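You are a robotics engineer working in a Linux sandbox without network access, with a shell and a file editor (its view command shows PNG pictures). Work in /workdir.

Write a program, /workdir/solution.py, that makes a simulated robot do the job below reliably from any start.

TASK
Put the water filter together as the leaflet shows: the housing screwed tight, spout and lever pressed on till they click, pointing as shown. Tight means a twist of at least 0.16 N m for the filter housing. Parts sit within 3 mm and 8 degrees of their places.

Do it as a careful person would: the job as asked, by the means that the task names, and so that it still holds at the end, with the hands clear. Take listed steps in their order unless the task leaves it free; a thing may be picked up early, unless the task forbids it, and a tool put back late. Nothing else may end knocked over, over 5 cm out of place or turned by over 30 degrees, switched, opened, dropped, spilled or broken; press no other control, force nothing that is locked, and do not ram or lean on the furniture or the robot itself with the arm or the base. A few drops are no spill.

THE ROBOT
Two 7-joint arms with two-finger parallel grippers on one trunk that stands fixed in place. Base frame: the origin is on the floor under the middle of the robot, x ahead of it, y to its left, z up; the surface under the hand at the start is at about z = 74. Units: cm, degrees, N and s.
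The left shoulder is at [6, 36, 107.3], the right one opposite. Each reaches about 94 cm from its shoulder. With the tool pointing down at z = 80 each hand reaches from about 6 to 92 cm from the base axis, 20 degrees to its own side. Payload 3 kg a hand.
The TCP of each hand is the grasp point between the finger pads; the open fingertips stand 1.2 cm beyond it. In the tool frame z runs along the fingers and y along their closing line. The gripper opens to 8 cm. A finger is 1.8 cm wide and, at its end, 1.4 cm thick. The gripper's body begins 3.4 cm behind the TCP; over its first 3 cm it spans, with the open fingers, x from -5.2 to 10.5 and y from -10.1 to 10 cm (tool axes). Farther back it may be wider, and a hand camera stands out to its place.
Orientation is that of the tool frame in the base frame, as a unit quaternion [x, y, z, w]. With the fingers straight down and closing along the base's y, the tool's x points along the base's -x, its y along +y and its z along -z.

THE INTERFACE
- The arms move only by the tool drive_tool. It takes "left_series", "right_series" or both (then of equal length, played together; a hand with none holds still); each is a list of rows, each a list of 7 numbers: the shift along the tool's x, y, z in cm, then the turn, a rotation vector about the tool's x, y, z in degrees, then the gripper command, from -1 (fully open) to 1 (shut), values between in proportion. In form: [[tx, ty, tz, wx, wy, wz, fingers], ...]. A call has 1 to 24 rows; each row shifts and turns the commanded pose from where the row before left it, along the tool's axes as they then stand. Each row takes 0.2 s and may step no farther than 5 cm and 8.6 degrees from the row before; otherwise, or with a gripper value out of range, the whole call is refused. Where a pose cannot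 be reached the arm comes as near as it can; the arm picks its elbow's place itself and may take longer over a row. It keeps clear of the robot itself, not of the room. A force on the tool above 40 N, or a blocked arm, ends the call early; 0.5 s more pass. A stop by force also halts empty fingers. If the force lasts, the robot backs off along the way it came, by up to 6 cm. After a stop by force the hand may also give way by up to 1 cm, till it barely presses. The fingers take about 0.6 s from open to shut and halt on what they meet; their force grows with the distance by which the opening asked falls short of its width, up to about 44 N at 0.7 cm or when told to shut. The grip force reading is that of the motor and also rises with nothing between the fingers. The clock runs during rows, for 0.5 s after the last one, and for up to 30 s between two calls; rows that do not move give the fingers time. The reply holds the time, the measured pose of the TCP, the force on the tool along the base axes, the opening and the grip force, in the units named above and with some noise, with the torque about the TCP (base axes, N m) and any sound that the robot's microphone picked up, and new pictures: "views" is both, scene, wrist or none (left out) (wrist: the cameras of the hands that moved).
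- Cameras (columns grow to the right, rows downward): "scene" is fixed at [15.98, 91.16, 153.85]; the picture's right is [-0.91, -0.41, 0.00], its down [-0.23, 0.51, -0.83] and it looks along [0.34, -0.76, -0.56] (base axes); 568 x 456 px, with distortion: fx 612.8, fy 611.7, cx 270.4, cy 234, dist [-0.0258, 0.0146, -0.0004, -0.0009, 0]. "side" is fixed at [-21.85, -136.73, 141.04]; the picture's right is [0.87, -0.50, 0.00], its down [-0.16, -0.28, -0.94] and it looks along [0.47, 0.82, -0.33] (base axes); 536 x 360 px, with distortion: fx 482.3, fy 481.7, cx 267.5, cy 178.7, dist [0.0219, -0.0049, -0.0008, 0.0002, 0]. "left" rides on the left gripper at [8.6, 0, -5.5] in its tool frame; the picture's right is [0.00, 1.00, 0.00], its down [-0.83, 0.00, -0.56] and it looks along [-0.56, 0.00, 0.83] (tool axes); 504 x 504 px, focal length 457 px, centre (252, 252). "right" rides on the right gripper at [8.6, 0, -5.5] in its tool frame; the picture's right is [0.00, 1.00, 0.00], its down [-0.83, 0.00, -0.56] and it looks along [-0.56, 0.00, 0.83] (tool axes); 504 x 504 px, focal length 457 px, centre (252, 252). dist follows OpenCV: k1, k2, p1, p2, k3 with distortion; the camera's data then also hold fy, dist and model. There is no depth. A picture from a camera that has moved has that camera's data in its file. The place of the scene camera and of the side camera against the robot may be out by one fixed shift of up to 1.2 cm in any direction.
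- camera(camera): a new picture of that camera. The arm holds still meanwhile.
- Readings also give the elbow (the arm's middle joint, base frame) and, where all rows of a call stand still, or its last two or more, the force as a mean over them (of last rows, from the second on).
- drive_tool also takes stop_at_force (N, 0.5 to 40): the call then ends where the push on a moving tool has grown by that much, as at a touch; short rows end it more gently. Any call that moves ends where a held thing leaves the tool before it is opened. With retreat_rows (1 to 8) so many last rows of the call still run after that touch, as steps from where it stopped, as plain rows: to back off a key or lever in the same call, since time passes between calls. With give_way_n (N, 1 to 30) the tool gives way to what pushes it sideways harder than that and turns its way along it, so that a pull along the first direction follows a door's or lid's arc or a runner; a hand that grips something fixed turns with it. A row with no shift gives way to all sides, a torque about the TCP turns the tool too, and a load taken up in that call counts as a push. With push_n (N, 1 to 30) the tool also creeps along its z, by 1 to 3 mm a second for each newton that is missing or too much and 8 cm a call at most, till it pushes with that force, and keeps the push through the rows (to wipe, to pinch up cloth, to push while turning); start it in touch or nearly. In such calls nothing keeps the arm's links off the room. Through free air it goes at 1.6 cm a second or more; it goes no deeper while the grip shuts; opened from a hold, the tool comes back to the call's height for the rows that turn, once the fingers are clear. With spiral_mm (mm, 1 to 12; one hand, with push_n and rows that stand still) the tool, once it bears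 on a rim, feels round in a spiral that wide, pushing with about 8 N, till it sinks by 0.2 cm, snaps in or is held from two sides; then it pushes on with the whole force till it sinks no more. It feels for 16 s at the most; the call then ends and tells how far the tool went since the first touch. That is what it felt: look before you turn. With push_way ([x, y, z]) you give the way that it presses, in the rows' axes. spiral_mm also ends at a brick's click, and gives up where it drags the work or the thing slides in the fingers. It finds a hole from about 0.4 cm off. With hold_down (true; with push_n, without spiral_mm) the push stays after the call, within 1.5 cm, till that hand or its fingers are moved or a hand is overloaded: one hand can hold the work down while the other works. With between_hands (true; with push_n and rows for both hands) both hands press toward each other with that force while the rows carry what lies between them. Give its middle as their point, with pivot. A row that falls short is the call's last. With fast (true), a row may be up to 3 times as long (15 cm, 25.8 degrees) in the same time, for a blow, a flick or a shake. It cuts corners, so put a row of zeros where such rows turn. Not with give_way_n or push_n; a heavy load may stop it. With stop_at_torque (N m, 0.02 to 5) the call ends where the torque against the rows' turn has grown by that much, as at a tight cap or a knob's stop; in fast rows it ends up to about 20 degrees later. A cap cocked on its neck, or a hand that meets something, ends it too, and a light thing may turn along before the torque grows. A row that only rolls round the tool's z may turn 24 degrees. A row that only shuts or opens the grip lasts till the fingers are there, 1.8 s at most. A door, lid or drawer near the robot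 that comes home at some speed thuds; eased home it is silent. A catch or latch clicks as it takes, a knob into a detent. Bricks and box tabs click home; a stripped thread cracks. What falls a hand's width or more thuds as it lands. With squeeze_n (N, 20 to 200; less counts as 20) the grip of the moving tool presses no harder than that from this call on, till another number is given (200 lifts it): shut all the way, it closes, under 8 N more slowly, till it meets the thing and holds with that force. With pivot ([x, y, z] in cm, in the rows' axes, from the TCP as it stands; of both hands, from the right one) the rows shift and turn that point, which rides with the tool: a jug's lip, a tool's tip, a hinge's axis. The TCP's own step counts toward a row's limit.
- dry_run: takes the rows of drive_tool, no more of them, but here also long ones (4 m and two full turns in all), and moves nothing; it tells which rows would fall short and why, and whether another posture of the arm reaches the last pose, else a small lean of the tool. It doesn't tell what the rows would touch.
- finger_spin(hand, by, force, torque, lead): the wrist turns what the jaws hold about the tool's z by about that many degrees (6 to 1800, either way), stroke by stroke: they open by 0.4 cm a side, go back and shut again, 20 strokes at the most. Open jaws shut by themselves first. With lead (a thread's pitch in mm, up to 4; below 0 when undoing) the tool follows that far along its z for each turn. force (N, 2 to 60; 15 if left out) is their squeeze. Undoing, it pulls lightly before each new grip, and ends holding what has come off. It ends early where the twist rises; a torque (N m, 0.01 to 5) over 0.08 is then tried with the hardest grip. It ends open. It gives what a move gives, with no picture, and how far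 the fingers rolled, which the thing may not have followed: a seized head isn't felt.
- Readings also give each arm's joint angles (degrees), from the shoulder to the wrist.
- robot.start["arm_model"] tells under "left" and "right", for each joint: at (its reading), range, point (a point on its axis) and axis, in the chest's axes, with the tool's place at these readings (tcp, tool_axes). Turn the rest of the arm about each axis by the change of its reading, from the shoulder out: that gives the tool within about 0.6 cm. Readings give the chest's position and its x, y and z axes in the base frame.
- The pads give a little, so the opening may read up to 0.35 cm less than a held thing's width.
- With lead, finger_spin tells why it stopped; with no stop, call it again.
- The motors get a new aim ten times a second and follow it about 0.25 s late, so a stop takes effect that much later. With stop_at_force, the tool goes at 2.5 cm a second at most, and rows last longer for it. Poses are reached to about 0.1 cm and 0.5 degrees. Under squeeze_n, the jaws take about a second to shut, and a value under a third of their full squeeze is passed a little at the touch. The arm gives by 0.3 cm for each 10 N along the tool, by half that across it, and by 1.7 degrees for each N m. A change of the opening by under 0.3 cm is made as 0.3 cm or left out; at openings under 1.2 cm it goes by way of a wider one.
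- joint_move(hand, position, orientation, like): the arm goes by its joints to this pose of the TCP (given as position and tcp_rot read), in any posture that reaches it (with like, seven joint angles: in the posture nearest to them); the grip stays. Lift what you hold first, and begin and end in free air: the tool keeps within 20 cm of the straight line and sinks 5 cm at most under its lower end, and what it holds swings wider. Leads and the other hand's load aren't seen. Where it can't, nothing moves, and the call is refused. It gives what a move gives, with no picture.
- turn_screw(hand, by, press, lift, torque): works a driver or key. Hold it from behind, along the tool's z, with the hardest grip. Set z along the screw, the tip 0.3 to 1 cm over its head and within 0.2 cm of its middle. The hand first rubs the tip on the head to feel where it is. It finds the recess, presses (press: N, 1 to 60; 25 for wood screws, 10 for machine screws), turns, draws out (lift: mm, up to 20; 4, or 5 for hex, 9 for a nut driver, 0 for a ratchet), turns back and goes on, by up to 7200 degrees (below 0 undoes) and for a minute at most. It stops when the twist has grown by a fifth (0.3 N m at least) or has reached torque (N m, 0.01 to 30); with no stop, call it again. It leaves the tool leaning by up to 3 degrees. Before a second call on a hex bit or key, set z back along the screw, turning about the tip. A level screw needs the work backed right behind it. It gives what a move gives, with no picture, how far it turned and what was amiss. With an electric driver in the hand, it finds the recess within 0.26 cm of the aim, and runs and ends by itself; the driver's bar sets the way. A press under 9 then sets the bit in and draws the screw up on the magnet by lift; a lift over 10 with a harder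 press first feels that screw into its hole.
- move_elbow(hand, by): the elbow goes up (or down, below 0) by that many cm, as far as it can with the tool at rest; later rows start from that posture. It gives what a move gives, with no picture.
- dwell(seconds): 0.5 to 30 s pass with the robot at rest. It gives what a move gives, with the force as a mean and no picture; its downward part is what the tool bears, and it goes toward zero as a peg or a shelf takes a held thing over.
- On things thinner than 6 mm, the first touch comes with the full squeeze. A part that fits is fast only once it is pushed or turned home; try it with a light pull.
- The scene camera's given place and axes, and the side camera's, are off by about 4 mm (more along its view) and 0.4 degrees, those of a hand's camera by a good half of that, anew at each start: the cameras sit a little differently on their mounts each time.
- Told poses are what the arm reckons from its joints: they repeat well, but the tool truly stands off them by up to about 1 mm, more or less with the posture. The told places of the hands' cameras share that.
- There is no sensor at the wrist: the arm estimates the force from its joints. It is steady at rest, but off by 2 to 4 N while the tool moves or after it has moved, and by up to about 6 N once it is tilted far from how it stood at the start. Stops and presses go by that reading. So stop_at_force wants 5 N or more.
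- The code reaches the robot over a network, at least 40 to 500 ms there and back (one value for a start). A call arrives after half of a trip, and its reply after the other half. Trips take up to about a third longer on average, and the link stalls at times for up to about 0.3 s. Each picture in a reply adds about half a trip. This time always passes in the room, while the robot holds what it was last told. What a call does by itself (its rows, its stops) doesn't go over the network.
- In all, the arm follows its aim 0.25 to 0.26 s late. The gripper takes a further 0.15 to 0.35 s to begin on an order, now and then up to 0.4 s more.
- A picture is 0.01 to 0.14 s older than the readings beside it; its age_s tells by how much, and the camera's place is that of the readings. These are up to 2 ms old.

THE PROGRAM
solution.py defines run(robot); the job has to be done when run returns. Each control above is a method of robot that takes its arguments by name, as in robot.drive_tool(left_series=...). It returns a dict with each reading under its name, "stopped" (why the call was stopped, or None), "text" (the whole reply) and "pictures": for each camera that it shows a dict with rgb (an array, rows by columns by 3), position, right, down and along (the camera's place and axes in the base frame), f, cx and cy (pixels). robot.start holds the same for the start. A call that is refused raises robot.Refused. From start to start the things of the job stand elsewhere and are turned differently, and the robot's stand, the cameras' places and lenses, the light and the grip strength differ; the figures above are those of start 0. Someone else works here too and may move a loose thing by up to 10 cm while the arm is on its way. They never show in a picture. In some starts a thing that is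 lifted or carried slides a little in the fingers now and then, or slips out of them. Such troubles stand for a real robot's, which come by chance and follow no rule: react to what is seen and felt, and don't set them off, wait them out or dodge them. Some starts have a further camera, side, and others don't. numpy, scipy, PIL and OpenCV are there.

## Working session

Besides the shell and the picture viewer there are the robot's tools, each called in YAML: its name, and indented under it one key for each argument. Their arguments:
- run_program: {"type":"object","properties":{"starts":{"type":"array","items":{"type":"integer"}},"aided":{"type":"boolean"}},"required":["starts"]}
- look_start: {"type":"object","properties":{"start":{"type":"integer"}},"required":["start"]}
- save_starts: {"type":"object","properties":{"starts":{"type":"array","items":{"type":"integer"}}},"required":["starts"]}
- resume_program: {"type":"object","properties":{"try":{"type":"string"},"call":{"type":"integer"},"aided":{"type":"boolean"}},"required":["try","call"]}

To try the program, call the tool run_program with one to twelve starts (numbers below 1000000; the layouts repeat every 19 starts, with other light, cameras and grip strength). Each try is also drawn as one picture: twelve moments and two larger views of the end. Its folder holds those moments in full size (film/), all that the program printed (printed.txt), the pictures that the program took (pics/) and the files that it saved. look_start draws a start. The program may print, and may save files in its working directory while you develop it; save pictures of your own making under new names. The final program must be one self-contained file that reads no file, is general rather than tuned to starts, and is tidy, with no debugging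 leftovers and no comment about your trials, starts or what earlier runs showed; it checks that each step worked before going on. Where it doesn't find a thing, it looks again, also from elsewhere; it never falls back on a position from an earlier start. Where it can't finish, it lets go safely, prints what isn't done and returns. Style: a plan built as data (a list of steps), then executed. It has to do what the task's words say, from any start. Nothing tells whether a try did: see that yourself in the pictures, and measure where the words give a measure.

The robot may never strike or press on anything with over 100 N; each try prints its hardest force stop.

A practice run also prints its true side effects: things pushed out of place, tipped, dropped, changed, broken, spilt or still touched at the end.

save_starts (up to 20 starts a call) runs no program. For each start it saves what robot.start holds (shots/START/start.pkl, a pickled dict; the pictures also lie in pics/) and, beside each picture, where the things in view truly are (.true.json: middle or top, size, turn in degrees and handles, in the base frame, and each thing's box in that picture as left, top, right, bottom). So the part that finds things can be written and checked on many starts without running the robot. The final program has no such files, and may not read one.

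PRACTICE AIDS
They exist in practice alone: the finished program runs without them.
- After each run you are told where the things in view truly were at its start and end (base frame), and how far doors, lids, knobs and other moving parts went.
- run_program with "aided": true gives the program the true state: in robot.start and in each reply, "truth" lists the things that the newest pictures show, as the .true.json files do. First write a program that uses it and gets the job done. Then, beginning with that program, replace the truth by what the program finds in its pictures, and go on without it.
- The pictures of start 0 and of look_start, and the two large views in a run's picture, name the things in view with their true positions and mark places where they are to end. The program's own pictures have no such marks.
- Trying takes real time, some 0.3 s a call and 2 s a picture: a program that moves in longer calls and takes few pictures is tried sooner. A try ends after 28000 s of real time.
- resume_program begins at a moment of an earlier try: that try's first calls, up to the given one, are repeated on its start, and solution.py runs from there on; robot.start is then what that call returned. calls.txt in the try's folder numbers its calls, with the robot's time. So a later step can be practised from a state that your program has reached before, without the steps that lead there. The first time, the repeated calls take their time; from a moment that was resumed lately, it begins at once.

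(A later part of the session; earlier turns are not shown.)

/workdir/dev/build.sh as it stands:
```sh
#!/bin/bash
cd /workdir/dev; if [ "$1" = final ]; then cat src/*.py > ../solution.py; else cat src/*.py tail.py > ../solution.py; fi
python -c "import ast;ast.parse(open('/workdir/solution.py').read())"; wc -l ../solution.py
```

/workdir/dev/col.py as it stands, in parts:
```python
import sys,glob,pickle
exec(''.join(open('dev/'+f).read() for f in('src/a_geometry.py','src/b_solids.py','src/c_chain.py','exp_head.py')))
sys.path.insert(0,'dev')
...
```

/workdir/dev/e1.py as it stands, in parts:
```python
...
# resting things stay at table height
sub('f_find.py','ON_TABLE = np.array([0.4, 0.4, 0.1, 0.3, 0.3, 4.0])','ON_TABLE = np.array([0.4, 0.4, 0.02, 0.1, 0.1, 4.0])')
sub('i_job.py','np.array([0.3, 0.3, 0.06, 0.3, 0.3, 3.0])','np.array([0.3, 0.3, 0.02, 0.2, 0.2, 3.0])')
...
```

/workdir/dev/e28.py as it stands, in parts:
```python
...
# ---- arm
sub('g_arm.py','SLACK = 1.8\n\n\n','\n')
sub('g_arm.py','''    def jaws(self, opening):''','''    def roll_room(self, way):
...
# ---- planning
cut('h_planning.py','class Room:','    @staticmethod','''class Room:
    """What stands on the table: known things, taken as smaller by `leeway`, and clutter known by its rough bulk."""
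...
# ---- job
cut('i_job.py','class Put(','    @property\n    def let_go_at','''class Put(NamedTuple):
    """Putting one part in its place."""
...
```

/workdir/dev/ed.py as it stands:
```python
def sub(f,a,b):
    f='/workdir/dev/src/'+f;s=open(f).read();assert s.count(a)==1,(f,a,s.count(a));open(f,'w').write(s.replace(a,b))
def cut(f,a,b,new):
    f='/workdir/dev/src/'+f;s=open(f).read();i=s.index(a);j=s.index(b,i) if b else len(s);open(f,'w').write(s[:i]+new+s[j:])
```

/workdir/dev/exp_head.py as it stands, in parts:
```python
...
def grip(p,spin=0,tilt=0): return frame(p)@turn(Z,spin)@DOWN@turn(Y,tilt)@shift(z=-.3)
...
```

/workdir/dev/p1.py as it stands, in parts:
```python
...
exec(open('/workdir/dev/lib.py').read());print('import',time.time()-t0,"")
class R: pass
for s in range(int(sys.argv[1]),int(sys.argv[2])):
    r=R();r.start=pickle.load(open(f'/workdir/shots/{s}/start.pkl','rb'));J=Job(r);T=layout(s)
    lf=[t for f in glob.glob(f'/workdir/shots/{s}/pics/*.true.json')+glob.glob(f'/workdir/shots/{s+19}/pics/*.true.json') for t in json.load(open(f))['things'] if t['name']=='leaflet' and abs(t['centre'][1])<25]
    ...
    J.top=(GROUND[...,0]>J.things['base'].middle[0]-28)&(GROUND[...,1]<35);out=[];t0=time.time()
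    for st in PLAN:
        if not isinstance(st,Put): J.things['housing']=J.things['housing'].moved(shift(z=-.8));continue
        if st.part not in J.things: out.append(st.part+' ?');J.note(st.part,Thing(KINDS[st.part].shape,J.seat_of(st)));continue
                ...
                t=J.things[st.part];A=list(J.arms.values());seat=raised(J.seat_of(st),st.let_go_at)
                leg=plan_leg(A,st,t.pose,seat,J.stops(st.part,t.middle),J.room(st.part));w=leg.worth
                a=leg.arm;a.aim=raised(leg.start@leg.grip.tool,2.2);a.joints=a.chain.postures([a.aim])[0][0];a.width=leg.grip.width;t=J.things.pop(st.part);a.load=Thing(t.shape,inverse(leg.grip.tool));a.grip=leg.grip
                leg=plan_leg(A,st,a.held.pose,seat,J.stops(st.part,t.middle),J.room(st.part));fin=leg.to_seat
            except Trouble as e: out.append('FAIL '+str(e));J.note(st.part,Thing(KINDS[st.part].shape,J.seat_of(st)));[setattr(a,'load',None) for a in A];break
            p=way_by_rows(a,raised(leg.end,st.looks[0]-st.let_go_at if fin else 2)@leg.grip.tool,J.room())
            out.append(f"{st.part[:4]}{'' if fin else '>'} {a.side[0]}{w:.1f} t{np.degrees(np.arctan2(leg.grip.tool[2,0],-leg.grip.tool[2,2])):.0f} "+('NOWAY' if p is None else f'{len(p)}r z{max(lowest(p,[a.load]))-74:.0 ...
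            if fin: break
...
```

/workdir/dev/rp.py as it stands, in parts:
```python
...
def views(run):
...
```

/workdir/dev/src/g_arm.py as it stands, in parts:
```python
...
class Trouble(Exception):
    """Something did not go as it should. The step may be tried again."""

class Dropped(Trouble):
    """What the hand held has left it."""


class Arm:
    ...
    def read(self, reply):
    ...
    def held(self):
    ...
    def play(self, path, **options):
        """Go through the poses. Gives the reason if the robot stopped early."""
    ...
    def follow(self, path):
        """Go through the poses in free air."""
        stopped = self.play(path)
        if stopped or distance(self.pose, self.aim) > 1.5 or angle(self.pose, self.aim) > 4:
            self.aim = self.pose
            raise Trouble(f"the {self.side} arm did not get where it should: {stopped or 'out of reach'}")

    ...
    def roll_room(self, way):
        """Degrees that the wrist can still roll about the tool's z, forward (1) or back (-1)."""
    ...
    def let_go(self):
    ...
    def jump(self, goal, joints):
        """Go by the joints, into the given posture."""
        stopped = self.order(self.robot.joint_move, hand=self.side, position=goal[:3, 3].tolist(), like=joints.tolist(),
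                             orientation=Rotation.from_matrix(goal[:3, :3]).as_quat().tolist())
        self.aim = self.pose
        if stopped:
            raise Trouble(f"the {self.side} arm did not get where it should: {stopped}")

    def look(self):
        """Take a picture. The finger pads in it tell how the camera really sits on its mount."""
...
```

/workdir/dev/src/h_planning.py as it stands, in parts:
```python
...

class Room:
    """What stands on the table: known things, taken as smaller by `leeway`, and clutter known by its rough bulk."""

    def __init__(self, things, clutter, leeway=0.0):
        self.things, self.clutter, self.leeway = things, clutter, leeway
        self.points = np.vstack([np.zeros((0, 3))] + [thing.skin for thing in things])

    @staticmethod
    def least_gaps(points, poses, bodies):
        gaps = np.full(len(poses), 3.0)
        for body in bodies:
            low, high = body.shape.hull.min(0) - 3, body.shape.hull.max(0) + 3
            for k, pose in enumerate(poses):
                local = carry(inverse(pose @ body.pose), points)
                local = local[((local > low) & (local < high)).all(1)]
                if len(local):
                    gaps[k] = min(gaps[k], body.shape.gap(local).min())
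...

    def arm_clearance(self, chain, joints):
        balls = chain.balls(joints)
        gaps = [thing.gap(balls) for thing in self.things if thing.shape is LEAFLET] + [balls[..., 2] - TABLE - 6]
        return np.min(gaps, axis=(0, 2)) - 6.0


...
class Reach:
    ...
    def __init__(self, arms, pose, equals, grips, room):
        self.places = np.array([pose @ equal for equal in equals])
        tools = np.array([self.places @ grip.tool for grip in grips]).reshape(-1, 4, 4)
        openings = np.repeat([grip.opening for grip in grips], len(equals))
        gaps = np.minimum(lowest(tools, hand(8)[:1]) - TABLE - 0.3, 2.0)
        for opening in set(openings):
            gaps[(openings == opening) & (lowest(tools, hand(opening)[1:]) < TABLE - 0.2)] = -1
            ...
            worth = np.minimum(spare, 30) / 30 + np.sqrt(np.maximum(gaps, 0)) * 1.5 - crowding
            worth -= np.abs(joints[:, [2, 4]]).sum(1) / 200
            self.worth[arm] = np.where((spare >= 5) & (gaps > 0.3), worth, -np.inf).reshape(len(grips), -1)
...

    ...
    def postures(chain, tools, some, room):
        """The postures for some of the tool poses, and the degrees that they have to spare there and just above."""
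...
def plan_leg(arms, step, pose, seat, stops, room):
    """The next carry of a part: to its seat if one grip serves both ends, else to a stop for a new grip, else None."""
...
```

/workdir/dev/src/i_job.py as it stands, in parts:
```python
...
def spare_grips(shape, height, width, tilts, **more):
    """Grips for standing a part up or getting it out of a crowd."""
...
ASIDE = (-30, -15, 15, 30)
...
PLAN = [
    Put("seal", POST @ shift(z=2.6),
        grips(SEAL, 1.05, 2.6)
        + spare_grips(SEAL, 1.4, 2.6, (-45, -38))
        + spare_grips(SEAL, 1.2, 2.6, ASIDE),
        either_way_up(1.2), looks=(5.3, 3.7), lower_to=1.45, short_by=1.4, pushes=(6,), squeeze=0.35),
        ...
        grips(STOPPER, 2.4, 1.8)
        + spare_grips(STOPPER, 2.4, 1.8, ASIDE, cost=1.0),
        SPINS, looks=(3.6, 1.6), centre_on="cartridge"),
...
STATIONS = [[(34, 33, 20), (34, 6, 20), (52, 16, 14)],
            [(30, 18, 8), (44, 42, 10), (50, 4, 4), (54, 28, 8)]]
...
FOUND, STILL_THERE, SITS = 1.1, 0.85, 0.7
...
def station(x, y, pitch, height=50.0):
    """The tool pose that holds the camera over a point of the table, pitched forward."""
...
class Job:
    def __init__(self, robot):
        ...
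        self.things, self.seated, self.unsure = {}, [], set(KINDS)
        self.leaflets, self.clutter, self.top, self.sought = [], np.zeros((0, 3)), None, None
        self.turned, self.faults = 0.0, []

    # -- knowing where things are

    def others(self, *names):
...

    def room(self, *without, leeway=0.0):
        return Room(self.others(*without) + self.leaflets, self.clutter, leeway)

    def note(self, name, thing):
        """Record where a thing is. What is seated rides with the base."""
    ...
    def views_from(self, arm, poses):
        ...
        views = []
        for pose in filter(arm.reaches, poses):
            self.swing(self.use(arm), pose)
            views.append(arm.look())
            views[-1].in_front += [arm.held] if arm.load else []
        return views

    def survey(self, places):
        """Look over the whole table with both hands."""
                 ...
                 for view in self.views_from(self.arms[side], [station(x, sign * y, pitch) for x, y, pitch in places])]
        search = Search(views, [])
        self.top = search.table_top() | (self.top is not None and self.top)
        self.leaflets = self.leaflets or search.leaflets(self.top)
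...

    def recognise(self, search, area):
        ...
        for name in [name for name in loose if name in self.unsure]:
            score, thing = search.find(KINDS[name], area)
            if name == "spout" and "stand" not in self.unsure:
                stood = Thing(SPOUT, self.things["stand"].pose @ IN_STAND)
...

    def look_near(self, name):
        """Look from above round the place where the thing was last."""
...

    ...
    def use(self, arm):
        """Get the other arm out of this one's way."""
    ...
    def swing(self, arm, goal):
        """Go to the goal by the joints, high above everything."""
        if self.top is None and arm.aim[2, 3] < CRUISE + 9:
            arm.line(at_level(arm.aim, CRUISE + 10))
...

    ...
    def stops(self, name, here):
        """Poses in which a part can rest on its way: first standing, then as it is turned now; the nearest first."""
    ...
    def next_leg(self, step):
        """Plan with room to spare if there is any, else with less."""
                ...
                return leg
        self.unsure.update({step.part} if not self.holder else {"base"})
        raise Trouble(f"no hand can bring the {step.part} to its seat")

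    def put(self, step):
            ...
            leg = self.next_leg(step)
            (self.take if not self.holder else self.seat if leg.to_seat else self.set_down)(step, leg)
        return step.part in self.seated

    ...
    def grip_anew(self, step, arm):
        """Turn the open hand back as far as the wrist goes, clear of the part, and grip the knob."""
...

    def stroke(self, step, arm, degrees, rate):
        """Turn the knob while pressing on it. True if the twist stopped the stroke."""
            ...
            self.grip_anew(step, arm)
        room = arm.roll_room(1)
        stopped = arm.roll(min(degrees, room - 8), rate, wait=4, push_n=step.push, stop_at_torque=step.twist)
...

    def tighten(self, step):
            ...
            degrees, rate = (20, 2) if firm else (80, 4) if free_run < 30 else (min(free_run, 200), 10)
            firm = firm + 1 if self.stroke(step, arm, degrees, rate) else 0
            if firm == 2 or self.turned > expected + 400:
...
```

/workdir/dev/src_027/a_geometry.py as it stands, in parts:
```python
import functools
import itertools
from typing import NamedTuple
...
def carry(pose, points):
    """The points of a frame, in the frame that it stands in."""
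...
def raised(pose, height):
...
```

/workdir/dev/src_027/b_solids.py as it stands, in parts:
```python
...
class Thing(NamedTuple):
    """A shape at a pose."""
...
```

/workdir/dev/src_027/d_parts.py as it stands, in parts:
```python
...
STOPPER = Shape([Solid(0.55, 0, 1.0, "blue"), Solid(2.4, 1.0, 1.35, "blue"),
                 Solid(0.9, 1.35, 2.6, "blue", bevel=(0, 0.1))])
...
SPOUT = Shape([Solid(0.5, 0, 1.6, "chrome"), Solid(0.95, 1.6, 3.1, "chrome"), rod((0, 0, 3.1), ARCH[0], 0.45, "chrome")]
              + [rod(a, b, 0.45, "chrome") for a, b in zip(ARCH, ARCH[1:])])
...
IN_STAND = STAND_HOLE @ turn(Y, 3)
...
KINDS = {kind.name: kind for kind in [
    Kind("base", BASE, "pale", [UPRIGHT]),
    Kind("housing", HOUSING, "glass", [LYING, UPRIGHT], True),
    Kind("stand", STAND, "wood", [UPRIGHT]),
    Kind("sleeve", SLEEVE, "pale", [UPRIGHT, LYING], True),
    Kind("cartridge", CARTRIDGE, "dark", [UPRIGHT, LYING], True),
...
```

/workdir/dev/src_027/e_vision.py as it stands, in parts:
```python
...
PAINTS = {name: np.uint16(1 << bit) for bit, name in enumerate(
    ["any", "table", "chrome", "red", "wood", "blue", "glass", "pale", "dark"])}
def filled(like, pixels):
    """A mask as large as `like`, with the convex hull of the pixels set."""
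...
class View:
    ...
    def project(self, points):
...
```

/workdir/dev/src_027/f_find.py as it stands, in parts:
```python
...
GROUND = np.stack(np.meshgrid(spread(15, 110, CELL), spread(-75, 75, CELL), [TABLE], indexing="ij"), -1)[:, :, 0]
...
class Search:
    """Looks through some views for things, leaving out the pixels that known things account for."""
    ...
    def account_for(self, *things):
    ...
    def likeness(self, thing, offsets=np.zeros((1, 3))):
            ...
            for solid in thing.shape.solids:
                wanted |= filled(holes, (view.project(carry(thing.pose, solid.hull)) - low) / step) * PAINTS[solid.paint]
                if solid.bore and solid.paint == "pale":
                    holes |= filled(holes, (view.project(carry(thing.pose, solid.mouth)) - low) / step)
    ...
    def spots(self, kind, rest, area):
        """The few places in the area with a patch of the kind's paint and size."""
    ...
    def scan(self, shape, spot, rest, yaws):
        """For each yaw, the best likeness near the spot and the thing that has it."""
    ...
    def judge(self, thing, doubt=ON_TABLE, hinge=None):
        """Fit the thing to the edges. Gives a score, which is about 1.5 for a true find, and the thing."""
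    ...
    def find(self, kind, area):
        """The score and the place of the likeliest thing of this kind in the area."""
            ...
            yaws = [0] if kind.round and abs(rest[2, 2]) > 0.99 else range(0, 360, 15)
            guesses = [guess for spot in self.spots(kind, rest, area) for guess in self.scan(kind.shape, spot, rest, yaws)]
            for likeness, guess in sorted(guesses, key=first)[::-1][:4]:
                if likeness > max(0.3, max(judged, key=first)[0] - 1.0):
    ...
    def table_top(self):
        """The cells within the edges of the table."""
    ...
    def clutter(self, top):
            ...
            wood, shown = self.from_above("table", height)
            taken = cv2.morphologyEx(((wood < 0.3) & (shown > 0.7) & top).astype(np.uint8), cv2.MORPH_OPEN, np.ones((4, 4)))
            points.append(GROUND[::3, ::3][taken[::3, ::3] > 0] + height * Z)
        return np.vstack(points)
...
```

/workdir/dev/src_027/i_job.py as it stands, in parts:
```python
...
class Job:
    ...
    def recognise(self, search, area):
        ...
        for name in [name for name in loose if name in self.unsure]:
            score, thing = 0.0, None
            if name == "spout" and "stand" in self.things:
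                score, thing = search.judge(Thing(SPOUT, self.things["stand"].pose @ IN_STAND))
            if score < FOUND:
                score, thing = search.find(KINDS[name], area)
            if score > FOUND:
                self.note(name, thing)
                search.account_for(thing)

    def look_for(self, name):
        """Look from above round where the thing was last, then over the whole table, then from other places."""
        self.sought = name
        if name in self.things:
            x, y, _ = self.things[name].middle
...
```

```bash
cd /workdir/dev; cat > e29.py <<'E'
from ed import *
sub('a_geometry.py','import functools\n','import contextlib\nimport functools\n')
sub('g_arm.py','''class Dropped(Trouble):''','''class Blocked(Trouble):
    """An arm did not get where it should."""


class Dropped(Trouble):''')
sub('g_arm.py','''raise Trouble(f"the {self.side} arm did not get where it should: {stopped or 'out of reach'}")''','''raise Blocked(f"the {self.side} arm fell short: {stopped or 'out of reach'}")''')
sub('g_arm.py','''raise Trouble(f"the {self.side} arm did not get where it should: {stopped}")''','''raise Blocked(f"the {self.side} arm fell short: {stopped}")''')
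cut('h_planning.py','class Room:','        self.points = np.vstack','''class Room:
    """What stands on the table: known things, and clutter of which only the rough bulk is known.

    The things count as smaller by `leeway`. `shunned` lists arms with tool poses at which something went wrong.
    """

    def __init__(self, things, clutter, shunned, leeway):
        self.things, self.clutter, self.shunned, self.leeway = things, clutter, shunned, leeway
''')
sub('h_planning.py','''    def arm_clearance(''','''    def mishaps(self, arm, tools):
        """How often something went wrong for the arm near each of the tool poses."""
        return sum((np.linalg.norm(tools - pose, axis=(1, 2)) < 3) & (np.sum(tools * pose[:, :] * TURNING, axis=(1, 2)) > 2.6)
                   for other, pose in self.shunned if other is arm)

    def arm_clearance(''')
cut('h_planning.py','        return sum((np.linalg.norm(tools - pose','    def arm_clearance','''        return sum((np.linalg.norm(tools[:, :3, 3] - pose[:3, 3], axis=1) < 3)
                   & (np.einsum("kij,ij->k", tools[:, :3, :3], pose[:3, :3]) > 2.6)
                   for other, pose in self.shunned if other is arm)

''')
sub('h_planning.py','worth -= np.abs(joints[:, [2, 4]]).sum(1) / 200','worth -= np.abs(joints[:, [2, 4]]).sum(1) / 200 + room.mishaps(arm, tools)')
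sub('i_job.py','self.clutter, leeway)','self.clutter, self.shunned, leeway)')
cut('i_job.py','        self.leaflets, self.clutter, self.top, self.sought','\n    # -- knowing','''        self.top, self.leaflets, self.clutter = np.zeros(GROUND.shape[:2], bool), [], np.zeros((0, 3))
        self.sought, self.shunned, self.turned, self.faults = None, [], 0.0, []
''')
sub('i_job.py','self.top = search.table_top() | (self.top is not None and self.top)','self.top |= search.table_top()')
sub('i_job.py','if self.top is None and arm.aim','if not self.top.any() and arm.aim')
sub('i_job.py','''            self.swing(self.use(arm), pose)
            views.append(arm.look())
            views[-1].in_front += [arm.held] if arm.load else []
''','''            with contextlib.suppress(Blocked):
                self.swing(self.use(arm), pose)
                views.append(arm.look())
                views[-1].in_front += [arm.held] if arm.load else []
''')
sub('i_job.py','''        search = Search(views, [])
        self.top''','''        if not views:
            raise Trouble("no hand gets over the table")
        search = Search(views, [])
        self.top''')
cut('i_job.py','''            score, thing = search.find(KINDS[name], area)
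            if name == "spout"''','    def look_near','''            score, thing = 0.0, None
            if name == "spout" and "stand" not in self.unsure:
                in_stand = Thing(SPOUT, self.things["stand"].pose @ IN_STAND)
                self.things.setdefault(name, in_stand)
                score, thing = search.judge(in_stand)
            if score < STILL_THERE:
                score, thing = search.find(KINDS[name], area)
                if score < FOUND:
                    continue
            self.note(name, thing)
            search.account_for(thing)

''')
sub('i_job.py','''        self.unsure.update({step.part} if not self.holder else {"base"})
''','''        self.survey(STATIONS[0])
''')
sub('i_job.py','''            (self.take if not self.holder else self.seat if leg.to_seat else self.set_down)(step, leg)
''','''            self.shunned.append((leg.arm, (leg.end if self.holder else leg.start) @ leg.grip.tool))
            (self.take if not self.holder else self.seat if leg.to_seat else self.set_down)(step, leg)
            self.shunned.pop()
''')
cut('i_job.py','    def stroke(','        room = arm.roll_room(1)','''    def stroke(self, step, arm, degrees, rate, pressing):
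        """Turn the knob while pressing on it, with a new grip if need be. True if the twist stopped the stroke."""
        if arm.roll_room(1) < 30:
            arm.play([raised(arm.aim, 0.05 * step.push * pressing)])
            arm.let_go()
            arm.aim = arm.pose
            self.grip_anew(step, arm)
''')
sub('i_job.py','self.stroke(step, arm, degrees, rate) else 0','self.stroke(step, arm, degrees, rate, not firm) else 0')
sub('f_find.py','''                wanted |= filled(holes, (view.project(carry(thing.pose, solid.hull)) - low) / step) * PAINTS[solid.paint]
''','''                cover = filled(holes, (view.project(carry(thing.pose, solid.hull)) - low) / step)
                wanted |= cover * PAINTS[solid.paint]
''')
sub('f_find.py','''            guesses = [guess for spot in self.spots(kind, rest, area) for guess in self.scan(kind.shape, spot, rest, yaws)]
''','''            spots = self.spots(kind, rest, area)
            guesses = [guess for spot in spots for guess in self.scan(kind.shape, spot, rest, yaws)]
''')
sub('f_find.py','''            taken = cv2.morphologyEx(((wood < 0.3) & (shown > 0.7) & top).astype(np.uint8), cv2.MORPH_OPEN, np.ones((4, 4)))
''','''            hidden = (wood < 0.3) & (shown > 0.7) & top
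            taken = cv2.morphologyEx(hidden.astype(np.uint8), cv2.MORPH_OPEN, np.ones((4, 4)))
''')
E
python e29.py; ./build.sh; awk 'length>120{print FILENAME":"FNR": "length}' src/*.py
python - <<'E'
s=open('/workdir/dev/p1.py').read()
s=s.replace("leg=plan_leg(A,st,t.pose,seat,J.stops(st.part,t.middle),J.room(st.part))","leg=J.next_leg(st)").replace("leg=plan_leg(A,st,a.held.pose,seat,J.stops(st.part,t.middle),J.room(st.part))","leg=J.next_leg(st)").replace("J=Job(r);","J=Job(r);J.survey=lambda *a:None;")
s=s.replace("{w:.1f} t","{w:.1f}{'!'*(leg.grip.slack<1)} t")
s=s.replace("class R: pass","class R: pass\nprint([(str(s),len(s.grips)) for s in PLAN if isinstance(s,Put)])")
s=s.replace("    for st in PLAN:\n","    if s==0: print([[round(a.chain.postures([station(x,y*g,p)])[1][0]) for x,y,p in P] for P in STATIONS for a,g in zip(J.arms.values(),(1,-1))],[(round(a.roll_room(1)),round(a.roll_room(-1)),a.joints[6]) for a in J.arms.values()])\n    for st in PLAN:\n",1)
open('/workdir/dev/p1.py','w').write(s)
E
(timeout 500 python p1.py 0 10 > p1a.txt 2>&1 &  timeout 500 python p1.py 10 19 > p1b.txt 2>&1; wait); cat p1a.txt p1b.txt | cut -c1-260
```

```text
1820 ../solution.py
import 1.7554905414581299 
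[('put the seal on', 7), ('put the cartridge on', 10), ('put the sleeve on', 10), ('put the stopper on', 1), ('put the housing on', 13), ('press the spout on till it clicks', 17), ('press the lever on till it clicks', 240)]
[[71, 83, 54], [71, 83, 55], [76, 78, 41, 53], [76, 78, 41, 53]] [(229, 99, np.float64(20.1)), (116, 212, np.float64(2.8))]
0 seal l3.8 t-0 10r z8 | cart r6.0 t-0 11r z8 | slee r5.1 t-0 15r z13 | stop l5.0 t-0 16r z14 | hous> r3.1 t-78 31r z10 | hous r6.0 t-0 15r z15 | spou l4.5 t-0 19r z7 | leve r4.7 t20 9r z9 12.9
1 seal r4.8 t-0 12r z8 | cart r6.0 t-0 12r z8 | slee l5.1 t-0 12r z13 | stop r4.9 t-0 16r z14 | hous> r4.0 t-45 43r z11 | hous l6.0 t-0 14r z15 | spou l5.2 t-0 13r z7 | leve r4.0 t20 21r z9 14.2
2 seal l4.9 t-0 10r z8 | cart r6.0 t-0 14r z10 | slee r5.1 t-0 12r z13 | stop r4.9 t-0 16r z14 | hous> r3.9 t-55 33r z11 | hous l6.0 t-0 14r z15 | spou l5.2 t-0 13r z7 | leve l4.1 t20 20r z13 11.0
3 seal l4.5 t-0 15r z12 | cart r6.1 t-0 9r z8 | slee l5.1 t-0 12r z13 | stop l5.0 t-0 11r z14 | hous> r2.3 t65 18r z11 | hous r6.0 t-0 14r z15 | spou l3.8 t-0 30r z15 | leve l4.6 t20 18r z17 10.2
4 seal r4.8 t-0 9r z8 | cart r6.0 t-0 12r z8 | slee l5.1 t-0 14r z13 | stop l5.0 t-0 15r z14 | hous> r4.0 t-45 27r z11 | hous r6.1 t-0 11r z15 | spou r4.3 t-0 29r z15 | leve l4.0 t15 22r z17 11.3
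5 seal l4.9 t-0 12r z8 | cart l6.0 t-0 15r z8 | slee r5.1 t-0 17r z13 | stop r5.0 t-0 12r z14 | hous> l4.3 t-45 26r z11 | hous r6.1 t-0 14r z15 | spou l5.4 t-0 11r z7 | leve r3.9 t20 22r z17 15.6
6 seal r4.8 t-0 13r z8 | cart l6.0 t-0 11r z8 | slee l5.0 t-0 12r z13 | stop l5.0 t-0 14r z14 | hous> r4.2 t-65 17r z11 | hous r6.0 t-0 15r z15 | spou l4.3 t-0 10r z7 | leve r4.1 t20 17r z7 15.3
7 seal r4.8 t-0 10r z8 | cart l4.8 t-0 16r z8 | slee l5.1 t-0 11r z13 | stop l5.0 t-0 10r z14 | hous> r4.1 t-45 31r z11 | hous r6.0 t-0 14r z15 | spou r5.0 t-0 14r z7 | leve r2.5 t30 34r z17 15.9
8 seal l4.9 t-0 8r z8 | cart l6.0 t-0 10r z8 | slee r5.1 t-0 11r z13 | stop l4.9 t-0 16r z14 | hous> r2.5 t-90 20r z10 | hous r6.0 t-0 19r z15 | spou l4.7 t-0 17r z7 | leve> r5.2 t-0 25r z12 | leve r4.5 t20 11r z7 22.2
9 seal l4.9 t-0 9r z8 | cart r6.0 t-0 9r z8 | slee r5.0 t-0 15r z13 | stop r4.6 t-0 14r z14 | hous> r3.4 t-78 29r z10 | hous l6.0 t-0 14r z15 | spou l4.7 t-0 25r z17 | leve r3.8 t20 31r z17 15.5
import 1.416924238204956 
[('put the seal on', 7), ('put the cartridge on', 10), ('put the sleeve on', 10), ('put the stopper on', 1), ('put the housing on', 13), ('press the spout on till it clicks', 17), ('press the lever on till it clicks', 240)]
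10 seal l4.9 t-0 10r z8 | cart l6.0 t-0 12r z8 | slee r5.1 t-0 13r z13 | stop r5.0 t-0 12r z14 | hous> r3.7 t-65 33r z11 | hous l6.0 t-0 16r z15 | spou l4.1 t-0 21r z7 | leve r4.5 t15 15r z17 13.6
11 seal r4.8 t-0 13r z8 | cart l6.0 t-0 16r z10 | slee r5.0 t-0 17r z13 | stop r5.0 t-0 13r z14 | hous> l4.2 t-55 25r z11 | hous l6.0 t-0 15r z15 | spou r5.1 t-0 12r z7 | leve l3.8 t20 31r z17 15.8
12 seal r4.9 t-0 8r z8 | cart l6.1 t-0 7r z8 | slee l5.1 t-0 14r z13 | stop r4.4 t-0 11r z14 | hous> r3.8 t-45 55r z11 | hous r6.1 t-0 12r z15 | spou l4.7 t-0 23r z13 | leve r3.3 t30 41r z17 20.3
13 seal r4.8 t-0 13r z8 | cart l6.0 t-0 14r z8 | slee l5.1 t-0 14r z13 | stop r5.0 t-0 12r z14 | hous> r3.9 t-45 57r z11 | hous r6.1 t-0 11r z15 | spou r2.2 t-0 26r z7 | leve l3.9 t20 16r z17 17.5
14 seal r4.9 t-0 9r z8 | cart r6.0 t-0 14r z10 | slee r5.1 t-0 11r z13 | stop r5.0 t-0 12r z14 | hous> r4.0 t-45 54r z11 | hous r6.0 t-0 14r z15 | spou l5.3 t-0 12r z7 | leve> r5.8 t-0 9r z2 | leve l3.4 t20 22r z17 25.0
15 seal l4.8 t-0 17r z12 | cart r6.1 t-0 10r z8 | slee l5.1 t-0 13r z13 | stop l5.0 t-0 16r z14 | hous> r4.4 t-45 20r z11 | hous r6.0 t-0 14r z15 | spou l4.8 t-0 15r z7 | leve l3.7 t-25 14r z7 15.4
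16 seal r4.8 t-0 12r z8 | cart l6.0 t-0 10r z8 | slee l5.1 t-0 14r z13 | stop l5.0 t-0 13r z14 | hous> r3.0 t-78 23r z10 | hous r6.0 t-0 12r z15 | spou r3.8 t-0 32r z15 | leve l4.5 t20 15r z17 16.2
17 seal r4.3 t-0 12r z10 | cart l6.0 t-0 9r z8 | slee r5.1 t-0 11r z13 | stop r5.0 t-0 11r z14 | hous> r4.1 t-45 33r z11 | hous r6.0 t-0 15r z15 | spou l5.3 t-0 11r z7 | leve l3.3 t20 40r z17 16.4
18 seal l4.8 t-0 16r z10 | cart l6.0 t-0 13r z8 | slee r5.0 t-0 15r z13 | stop l4.8 t-0 16r z14 | hous> l4.1 t-45 44r z11 | hous r6.0 t-0 14r z15 | spou l4.9 t-0 21r z17 | leve r3.8 t20 31r z17 17.8
```

```bash
cd /workdir/dev; python - <<'E'
from ed import *
sub('i_job.py','spare_grips(STOPPER, 2.4, 1.8, ASIDE, cost=1.0)','spare_grips(STOPPER, 2.7, 1.8, ASIDE, cost=1.0)')
E
./build.sh; python -c "
exec(open('lib.py').read());print([(s.part,len(s.grips)) for s in PLAN if isinstance(s,Put)])"
```

```text
1820 ../solution.py
[('seal', 7), ('cartridge', 10), ('sleeve', 10), ('stopper', 5), ('housing', 13), ('spout', 17), ('lever', 240)]
```

run_program:
  starts: [62,68,69,71,73,76]
  aided: true

```text
start 62: the program ran to its end; ended at 430 s after 235 calls; force stops 0; side effects: none; picture: runs/032_start62/film.png
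truly, at the start (base frame, cm): water filter base middle [55.6, -5.0, 76.9], turned -76.0 degrees; rubber seal middle [61.2, 21.6, 74.6], turned -30.0 degrees; carbon cartridge middle [66.8, 28.8, 77.6], turned 51.0 degrees; pleated sleeve middle [33.7, 27.1, 78.2], turned 13.0 degrees; cartridge stopper middle [55.3, -20.6, 75.3], turned -56.0 degrees; filter housing middle [37.8, 7.3, 77.6], turned -90.0 degrees; filter spout middle [38.6, -23.5, 81.1], turned -81.0 degrees; filter lever middle [53.0, 13.5, 74.9], turned -172.0 degrees; upper tier middle [57.5, -40.0, 75.6], turned -180.0 degrees; divider middle [41.5, -42.9, 77.0], turned -180.0 degrees; divider middle [41.5, -47.1, 77.0], turned -180.0 degrees; divider rack middle [41.5, -45.0, 75.1], turned -90.0 degrees; inner lid middle [57.5, -49.5, 74.9], turned -180.0 degrees; spout stand middle [37.8, -18.8, 75.3], turned -81.0 degrees; leaflet middle [76.8, -9.3, 87.3], turned -95.0 degrees; sesame brittle packet middle [48.5, 41.8, 75.3], turned -2.0 degrees
truly, at the end (base frame, cm): water filter base middle [55.2, -5.0, 76.9], turned -74.0 degrees; rubber seal middle [53.5, -2.0, 77.2], turned -30.0 degrees; carbon cartridge middle [53.4, -2.0, 81.4], turned 54.0 degrees; pleated sleeve middle [53.5, -2.0, 80.8], turned 14.0 degrees; cartridge stopper middle [53.5, -2.0, 85.5], turned -57.0 degrees; filter housing middle [53.4, -2.0, 83.1], turned -165.0 degrees; filter spout middle [58.3, -12.0, 83.0], turned -70.0 degrees; filter lever middle [52.0, -10.5, 78.0], turned -75.0 degrees; divider middle [41.5, -47.1, 77.0], turned -180.0 degrees; divider middle [41.5, -42.9, 77.0], turned -180.0 degrees; divider rack middle [41.5, -45.0, 75.1], turned -90.0 degrees; teal mailer right inner wall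 middle [43.5, 51.9, 74.1], turned to 0.0 degrees (shut 90.0, open 0.0); teal mailer right front ear middle [35.6, 58.4, 74.1], turned to -0.0 degrees (shut 90.0, open 0.0); teal mailer right outer wall middle [43.5, 57.8, 74.1], turned to -0.0 degrees (shut 90.0, open 0.0); sesame brittle packet middle [48.5, 41.8, 75.3], turned -2.0 degrees; omelette cup middle [42.5, -69.5, 76.1], turned -99.0 degrees
truly, parts that move: teal mailer right inner wall turns from 90 (shut) to 0 (open) degrees: 0 at the start, 0 to 0 on the way, 0 at the end; teal mailer right front ear turns from 90 (shut) to 0 (open) degrees: -0 at the start, -0 to -0 on the way, -0 at the end; teal mailer right outer wall turns from 90 (shut) to 0 (open) degrees: -0 at the start, -0 to -0 on the way, -0 at the end; teal mailer right back ear turns from 90 (shut) to 0 (open) degrees: 0 at the start, 0 to 0 on the way, 0 at the end; teal mailer front wall turns from 90 (shut) to 0 (open) degrees: 0 at the start, 0 to 0 on the way, 0 at the end; teal mailer back wall turns from 90 (shut) to 0 (open) degrees: -0 at the start, -0 to -0 on the way, -0 at the end; teal mailer right lid wing turns from 90 (shut) to 0 (open) degrees: 0 at the start, 0 to 0 on the way, 0 at the end

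start 68: the program ran to its end; ended at 474 s after 221 calls; force stops 0; side effects: none; picture: runs/032_start68/film.png
truly, at the start (base frame, cm): water filter base middle [51.3, -9.8, 76.9], turned 6.0 degrees; rubber seal middle [29.2, 10.9, 74.6], turned -84.0 degrees; carbon cartridge middle [55.7, 22.8, 77.6], turned 20.0 degrees; pleated sleeve middle [36.6, 22.2, 78.2], turned 56.0 degrees; cartridge stopper middle [39.2, 8.5, 75.3], turned 97.0 degrees; filter housing middle [51.1, 10.2, 77.6], turned -89.0 degrees; filter spout middle [50.5, -33.9, 81.1], turned -54.0 degrees; filter lever middle [31.6, -21.2, 74.9], turned -155.0 degrees; leaflet middle [76.2, 2.5, 87.3], turned -87.0 degrees; spout stand middle [47.7, -30.1, 75.3], turned -54.0 degrees; sesame brittle packet middle [43.5, 36.8, 75.3], turned -2.0 degrees; upper tier middle [52.5, -45.0, 75.6], turned -180.0 degrees; divider middle [36.5, -47.9, 77.0], turned -180.0 degrees
truly, at the end (base frame, cm): water filter base middle [51.0, -10.0, 76.9], turned 8.0 degrees; rubber seal middle [47.9, -11.3, 77.2], turned -100.0 degrees; carbon cartridge middle [47.9, -11.4, 81.4], turned 9.0 degrees; pleated sleeve middle [47.9, -11.4, 80.8], turned 50.0 degrees; cartridge stopper middle [47.9, -11.4, 85.5], turned 90.0 degrees; filter housing middle [47.9, -11.4, 83.1], turned -156.0 degrees; filter spout middle [58.4, -7.8, 83.0], turned 13.0 degrees; filter lever middle [56.1, -13.9, 78.0], turned 6.0 degrees; divider middle [36.5, -52.1, 77.0], turned -180.0 degrees; divider middle [36.5, -47.9, 77.0], turned -180.0 degrees; divider rack middle [36.5, -50.0, 75.1], turned -90.0 degrees; teal mailer right front ear middle [30.6, 53.4, 74.1], turned to -0.0 degrees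 (shut 90.0, open 0.0); teal mailer middle [38.5, 64.0, 74.1], turned -90.0 degrees; sesame brittle packet middle [43.5, 36.8, 75.3], turned -2.0 degrees; inner lid middle [52.5, -54.5, 74.9], turned -180.0 degrees; teal mailer front wall middle [30.5, 64.0, 74.1], turned to 0.0 degrees (shut 90.0, open 0.0)
truly, parts that move: teal mailer right outer wall turns from 90 (shut) to 0 (open) degrees: -0 at the start, -0 to -0 on the way, -0 at the end; teal mailer right wall top turns from 90 (shut) to 0 (open) degrees: 0 at the start, 0 to 0 on the way, 0 at the end; teal mailer right inner wall turns from 90 (shut) to 0 (open) degrees: 0 at the start, 0 to 0 on the way, 0 at the end; teal mailer right front ear turns from 90 (shut) to 0 (open) degrees: -0 at the start, -0 to -0 on the way, -0 at the end; teal mailer right back ear turns from 90 (shut) to 0 (open) degrees: 0 at the start, 0 to 0 on the way, 0 at the end; teal mailer front wall turns from 90 (shut) to 0 (open) degrees: 0 at the start, 0 to 0 on the way, 0 at the end; teal mailer right lid wing turns from 90 (shut) to 0 (open) degrees: 0 at the start, 0 to 0 on the way, 0 at the end

start 69: the program ran to its end; ended at 939 s after 442 calls; force stops 0; side effects: none; picture: runs/032_start69/film.png
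truly, at the start (base frame, cm): water filter base middle [57.4, 2.3, 76.9], turned 2.0 degrees; rubber seal middle [46.8, 13.1, 74.6], turned 84.0 degrees; carbon cartridge middle [43.6, -3.3, 77.6], turned -126.0 degrees; pleated sleeve middle [53.7, 25.6, 78.2], turned -68.0 degrees; cartridge stopper middle [39.5, 3.9, 75.4], turned 90.0 degrees; filter housing middle [61.4, -16.0, 77.6], turned -112.0 degrees; filter spout middle [39.0, -26.4, 81.1], turned -121.0 degrees; filter lever middle [42.1, 6.0, 74.9], turned -125.0 degrees; spout stand middle [41.4, -22.4, 75.3], turned -121.0 degrees; divider middle [41.5, -42.9, 77.0], turned -180.0 degrees; divider middle [41.5, -47.1, 77.0], turned -180.0 degrees; sesame brittle packet middle [48.5, 41.8, 75.3], turned -2.0 degrees; upper tier middle [57.5, -40.0, 75.6], turned -180.0 degrees; divider rack middle [41.5, -45.0, 75.1], turned -90.0 degrees; leaflet middle [82.0, -6.8, 87.3], turned -84.0 degrees; inner lid middle [57.5, -49.5, 74.9], turned -180.0 degrees
truly, at the end (base frame, cm): water filter base middle [57.3, 2.3, 76.9], turned 2.0 degrees; rubber seal middle [54.0, 1.3, 77.2], turned 80.0 degrees; carbon cartridge middle [54.1, 1.3, 81.4], turned -120.0 degrees; pleated sleeve middle [54.0, 1.2, 80.8], turned -65.0 degrees; cartridge stopper middle [54.0, 1.3, 85.5], turned 70.0 degrees; filter housing middle [54.0, 1.3, 83.1], turned 38.0 degrees; filter spout middle [38.4, -25.4, 75.6], turned -57.0 degrees; filter lever middle [42.1, 6.0, 74.9], turned -125.0 degrees; divider middle [41.5, -47.1, 77.0], turned -180.0 degrees; divider middle [41.5, -42.9, 77.0], turned -180.0 degrees; divider rack middle [41.5, -45.0, 75.1], turned -90.0 degrees; teal mailer right inner wall middle [43.5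, 51.8, 74.1], turned to 0.0 degrees (shut 90.0, open 0.0); teal mailer right wall top middle [43.5, 54.8, 74.1], turned to 0.0 degrees (shut 90.0, open 0.0); teal mailer right front ear middle [35.6, 58.4, 74.1], turned to -0.0 degrees (shut 90.0, open 0.0); teal mailer right outer wall middle [43.5, 57.7, 74.1], turned to -0.0 degrees (shut 90.0, open 0.0); sesame brittle packet middle [48.5, 41.8, 75.3], turned -2.0 degrees
truly, parts that move: teal mailer right inner wall turns from 90 (shut) to 0 (open) degrees: 0 at the start, 0 to 0 on the way, 0 at the end; teal mailer right wall top turns from 90 (shut) to 0 (open) degrees: 0 at the start, 0 to 0 on the way, 0 at the end; teal mailer right front ear turns from 90 (shut) to 0 (open) degrees: -0 at the start, -0 to -0 on the way, -0 at the end; teal mailer right outer wall turns from 90 (shut) to 0 (open) degrees: -0 at the start, -0 to -0 on the way, -0 at the end; teal mailer right back ear turns from 90 (shut) to 0 (open) degrees: 0 at the start, 0 to 0 on the way, 0 at the end; teal mailer front wall turns from 90 (shut) to 0 (open) degrees: 0 at the start, 0 to 0 on the way, 0 at the end
Not done: press the spout on till it clicks: the spout is not to be seen
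Not done: press the lever on till it clicks

start 71: the program ran to its end; ended at 518 s after 269 calls; force stops 0; side effects: none; picture: runs/032_start71/film.png
truly, at the start (base frame, cm): water filter base middle [52.4, -8.3, 76.9], turned -97.0 degrees; rubber seal middle [36.7, -4.8, 74.6], turned -56.0 degrees; carbon cartridge middle [28.9, 13.9, 77.6], turned 35.0 degrees; pleated sleeve middle [41.7, 6.9, 78.2], turned -107.0 degrees; cartridge stopper middle [33.6, 3.6, 75.3], turned -24.0 degrees; filter housing middle [48.0, -30.0, 77.6], turned -88.0 degrees; filter spout middle [32.3, -32.6, 81.1], turned -105.0 degrees; filter lever middle [59.3, 4.9, 74.9], turned -46.0 degrees; upper tier middle [52.5, -50.0, 75.6], turned -180.0 degrees; leaflet middle [75.5, -5.3, 87.3], turned -83.0 degrees; inner lid middle [52.5, -59.5, 74.9], turned -180.0 degrees; divider middle [36.5, -52.9, 77.0], turned -180.0 degrees; spout stand middle [33.5, -28.1, 75.3], turned -105.0 degrees; sesame brittle packet middle [43.5, 31.8, 75.3], turned -2.0 degrees; divider middle [36.5, -57.1, 77.0], turned -180.0 degrees; divider rack middle [36.5, -55.0, 75.1], turned -90.0 degrees
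truly, at the end (base frame, cm): water filter base middle [52.4, -8.3, 76.9], turned -97.0 degrees; rubber seal middle [51.9, -4.9, 77.2], turned -61.0 degrees; carbon cartridge middle [52.0, -4.9, 81.4], turned 32.0 degrees; pleated sleeve middle [52.0, -4.8, 80.8], turned -114.0 degrees; cartridge stopper middle [52.0, -4.8, 85.5], turned -31.0 degrees; filter housing middle [51.9, -4.9, 83.1], turned -142.0 degrees; filter spout middle [52.8, -16.0, 83.0], turned -88.0 degrees; filter lever middle [47.4, -12.1, 78.0], turned -104.0 degrees; divider middle [36.5, -52.9, 77.0], turned -180.0 degrees; divider middle [36.5, -57.1, 77.0], turned -180.0 degrees; divider rack middle [36.5, -55.0, 75.1], turned -90.0 degrees; teal mailer right outer wall middle [38.5, 47.8, 74.1], turned to -0.0 degrees (shut 90.0, open 0.0); teal mailer middle [38.5, 59.0, 74.1], turned -90.0 degrees; teal mailer right wall top middle [38.5, 44.8, 74.1], turned to 0.0 degrees (shut 90.0, open 0.0); teal mailer right front ear middle [30.6, 48.4, 74.1], turned to -0.0 degrees (shut 90.0, open 0.0); teal mailer right back ear middle [46.4, 48.4, 74.1], turned to 0.0 degrees (shut 90.0, open 0.0)
truly, parts that move: teal mailer right outer wall turns from 90 (shut) to 0 (open) degrees: -0 at the start, -0 to -0 on the way, -0 at the end; teal mailer right wall top turns from 90 (shut) to 0 (open) degrees: 0 at the start, 0 to 0 on the way, 0 at the end; teal mailer right front ear turns from 90 (shut) to 0 (open) degrees: -0 at the start, -0 to -0 on the way, -0 at the end; teal mailer right back ear turns from 90 (shut) to 0 (open) degrees: 0 at the start, 0 to 0 on the way, 0 at the end; teal mailer right inner wall turns from 90 (shut) to 0 (open) degrees: 0 at the start, 0 to 0 on the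 way, 0 at the end; teal mailer front wall turns from 90 (shut) to 0 (open) degrees: 0 at the start, 0 to 0 on the way, 0 at the end; teal mailer back wall turns from 90 (shut) to 0 (open) degrees: -0 at the start, -0 to -0 on the way, -0 at the end
Not done: the spout points 8 degrees off

start 73: the program ran to its end; ended at 381 s after 221 calls; force stops 0; side effects: none; picture: runs/032_start73/film.png
truly, at the start (base frame, cm): water filter base middle [58.6, 7.8, 76.9], turned 99.0 degrees; rubber seal middle [39.3, 17.1, 74.6], turned 63.0 degrees; carbon cartridge middle [71.6, 21.0, 77.6], turned 105.0 degrees; pleated sleeve middle [60.0, 30.4, 78.2], turned 120.0 degrees; cartridge stopper middle [39.8, -5.8, 75.3], turned -121.0 degrees; filter housing middle [67.8, -10.7, 77.6], turned 168.0 degrees; filter spout middle [54.3, -17.6, 81.1], turned -82.0 degrees; filter lever middle [45.8, 18.3, 74.9], turned 94.0 degrees; divider middle [46.5, -37.9, 77.0], turned -180.0 degrees; spout stand middle [53.6, -13.0, 75.3], turned -82.0 degrees; upper tier middle [62.5, -35.0, 75.6], turned -180.0 degrees; divider middle [46.5, -42.1, 77.0], turned -180.0 degrees; divider rack middle [46.5, -40.0, 75.1], turned -90.0 degrees; sesame brittle packet middle [53.5, 46.8, 75.3], turned -2.0 degrees; inner lid middle [62.5, -44.5, 74.9], turned -180.0 degrees
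truly, at the end (base frame, cm): water filter base middle [58.8, 8.0, 76.9], turned 98.0 degrees; rubber seal middle [60.1, 4.9, 77.2], turned 55.0 degrees; carbon cartridge middle [60.1, 4.8, 81.4], turned 101.0 degrees; pleated sleeve middle [60.1, 4.8, 80.8], turned 113.0 degrees; cartridge stopper middle [60.1, 4.8, 85.5], turned -113.0 degrees; filter housing middle [60.1, 4.8, 83.1], turned 128.0 degrees; filter spout middle [56.7, 15.4, 83.0], turned 102.0 degrees; filter lever middle [62.7, 13.1, 78.0], turned 98.0 degrees; divider middle [46.5, -42.1, 77.0], turned -180.0 degrees; divider middle [46.5, -37.9, 77.0], turned -180.0 degrees; omelette cup middle [47.5, -64.5, 76.1], turned -99.0 degrees; divider rack middle [46.5, -40.0, 75.1], turned -90.0 degrees; sesame brittle packet middle [53.5, 46.8, 75.3], turned -2.0 degrees; rice tier middle [59.5, -60.0, 76.1], turned -90.0 degrees; bean cup middle [47.0, -74.0, 76.1], turned -84.0 degrees; inner lid middle [62.5, -44.5, 74.9], turned -180.0 degrees

start 76: the program ran to its end; ended at 494 s after 287 calls; force stops 0; side effects: none; picture: runs/032_start76/film.png
truly, at the start (base frame, cm): water filter base middle [65.0, -3.1, 76.9], turned -177.0 degrees; rubber seal middle [57.9, -19.3, 74.6], turned 9.0 degrees; carbon cartridge middle [52.9, 12.5, 77.6], turned 59.0 degrees; pleated sleeve middle [53.6, 21.9, 78.2], turned 71.0 degrees; cartridge stopper middle [40.0, -17.3, 75.3], turned -10.0 degrees; filter housing middle [69.0, -21.6, 77.6], turned 28.0 degrees; filter spout middle [50.9, -25.1, 81.1], turned -60.0 degrees; filter lever middle [48.4, -2.5, 74.9], turned -171.0 degrees; spout stand middle [48.6, -21.0, 75.3], turned -60.0 degrees; divider middle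 [46.5, -47.9, 77.0], turned -180.0 degrees; upper tier middle [62.5, -45.0, 75.6], turned -180.0 degrees; divider rack middle [46.5, -50.0, 75.1], turned -90.0 degrees; divider middle [46.5, -52.1, 77.0], turned -180.0 degrees; leaflet middle [88.7, -6.1, 87.3], turned -97.0 degrees; sesame brittle packet middle [53.5, 36.8, 75.3], turned -2.0 degrees
truly, at the end (base frame, cm): water filter base middle [64.9, -2.8, 76.9], turned -179.0 degrees; rubber seal middle [68.2, -1.8, 77.2], turned -30.0 degrees; carbon cartridge middle [68.3, -1.9, 81.4], turned 59.0 degrees; pleated sleeve middle [68.3, -1.8, 80.8], turned 72.0 degrees; cartridge stopper middle [68.3, -1.8, 85.5], turned -13.0 degrees; filter housing middle [68.2, -1.9, 83.1], turned 114.0 degrees; filter spout middle [57.3, -3.4, 83.0], turned 171.0 degrees; filter lever middle [60.4, 1.7, 78.0], turned -178.0 degrees; divider middle [46.5, -52.1, 77.0], turned -180.0 degrees; divider middle [46.5, -47.9, 77.0], turned -180.0 degrees; teal mailer right front ear middle [40.6, 53.4, 74.1], turned to -0.0 degrees (shut 90.0, open 0.0); divider rack middle [46.5, -50.0, 75.1], turned -90.0 degrees; teal mailer right outer wall middle [48.5, 52.8, 74.1], turned to -0.0 degrees (shut 90.0, open 0.0); teal mailer right wall top middle [48.5, 49.8, 74.1], turned to 0.0 degrees (shut 90.0, open 0.0); teal mailer right inner wall middle [48.5, 46.9, 74.1], turned to 0.0 degrees (shut 90.0, open 0.0); teal mailer front wall middle [40.5, 64.0, 74.1], turned to 0.0 degrees (shut 90.0, open 0.0)
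truly, parts that move: teal mailer right front ear turns from 90 (shut) to 0 (open) degrees: -0 at the start, -0 to -0 on the way, -0 at the end; teal mailer right outer wall turns from 90 (shut) to 0 (open) degrees: -0 at the start, -0 to -0 on the way, -0 at the end; teal mailer right wall top turns from 90 (shut) to 0 (open) degrees: 0 at the start, 0 to 0 on the way, 0 at the end; teal mailer right inner wall turns from 90 (shut) to 0 (open) degrees: 0 at the start, 0 to 0 on the way, 0 at the end; teal mailer front wall turns from 90 (shut) to 0 (open) degrees: 0 at the start, 0 to 0 on the way, 0 at the end; teal mailer right back ear turns from 90 (shut) to 0 (open) degrees: 0 at the start, 0 to 0 on the way, 0 at the end; teal mailer right lid wing turns from 90 (shut) to 0 (open) degrees: 0 at the start, 0 to 0 on the way, 0 at the end
Not done: the spout points 10 degrees off
```

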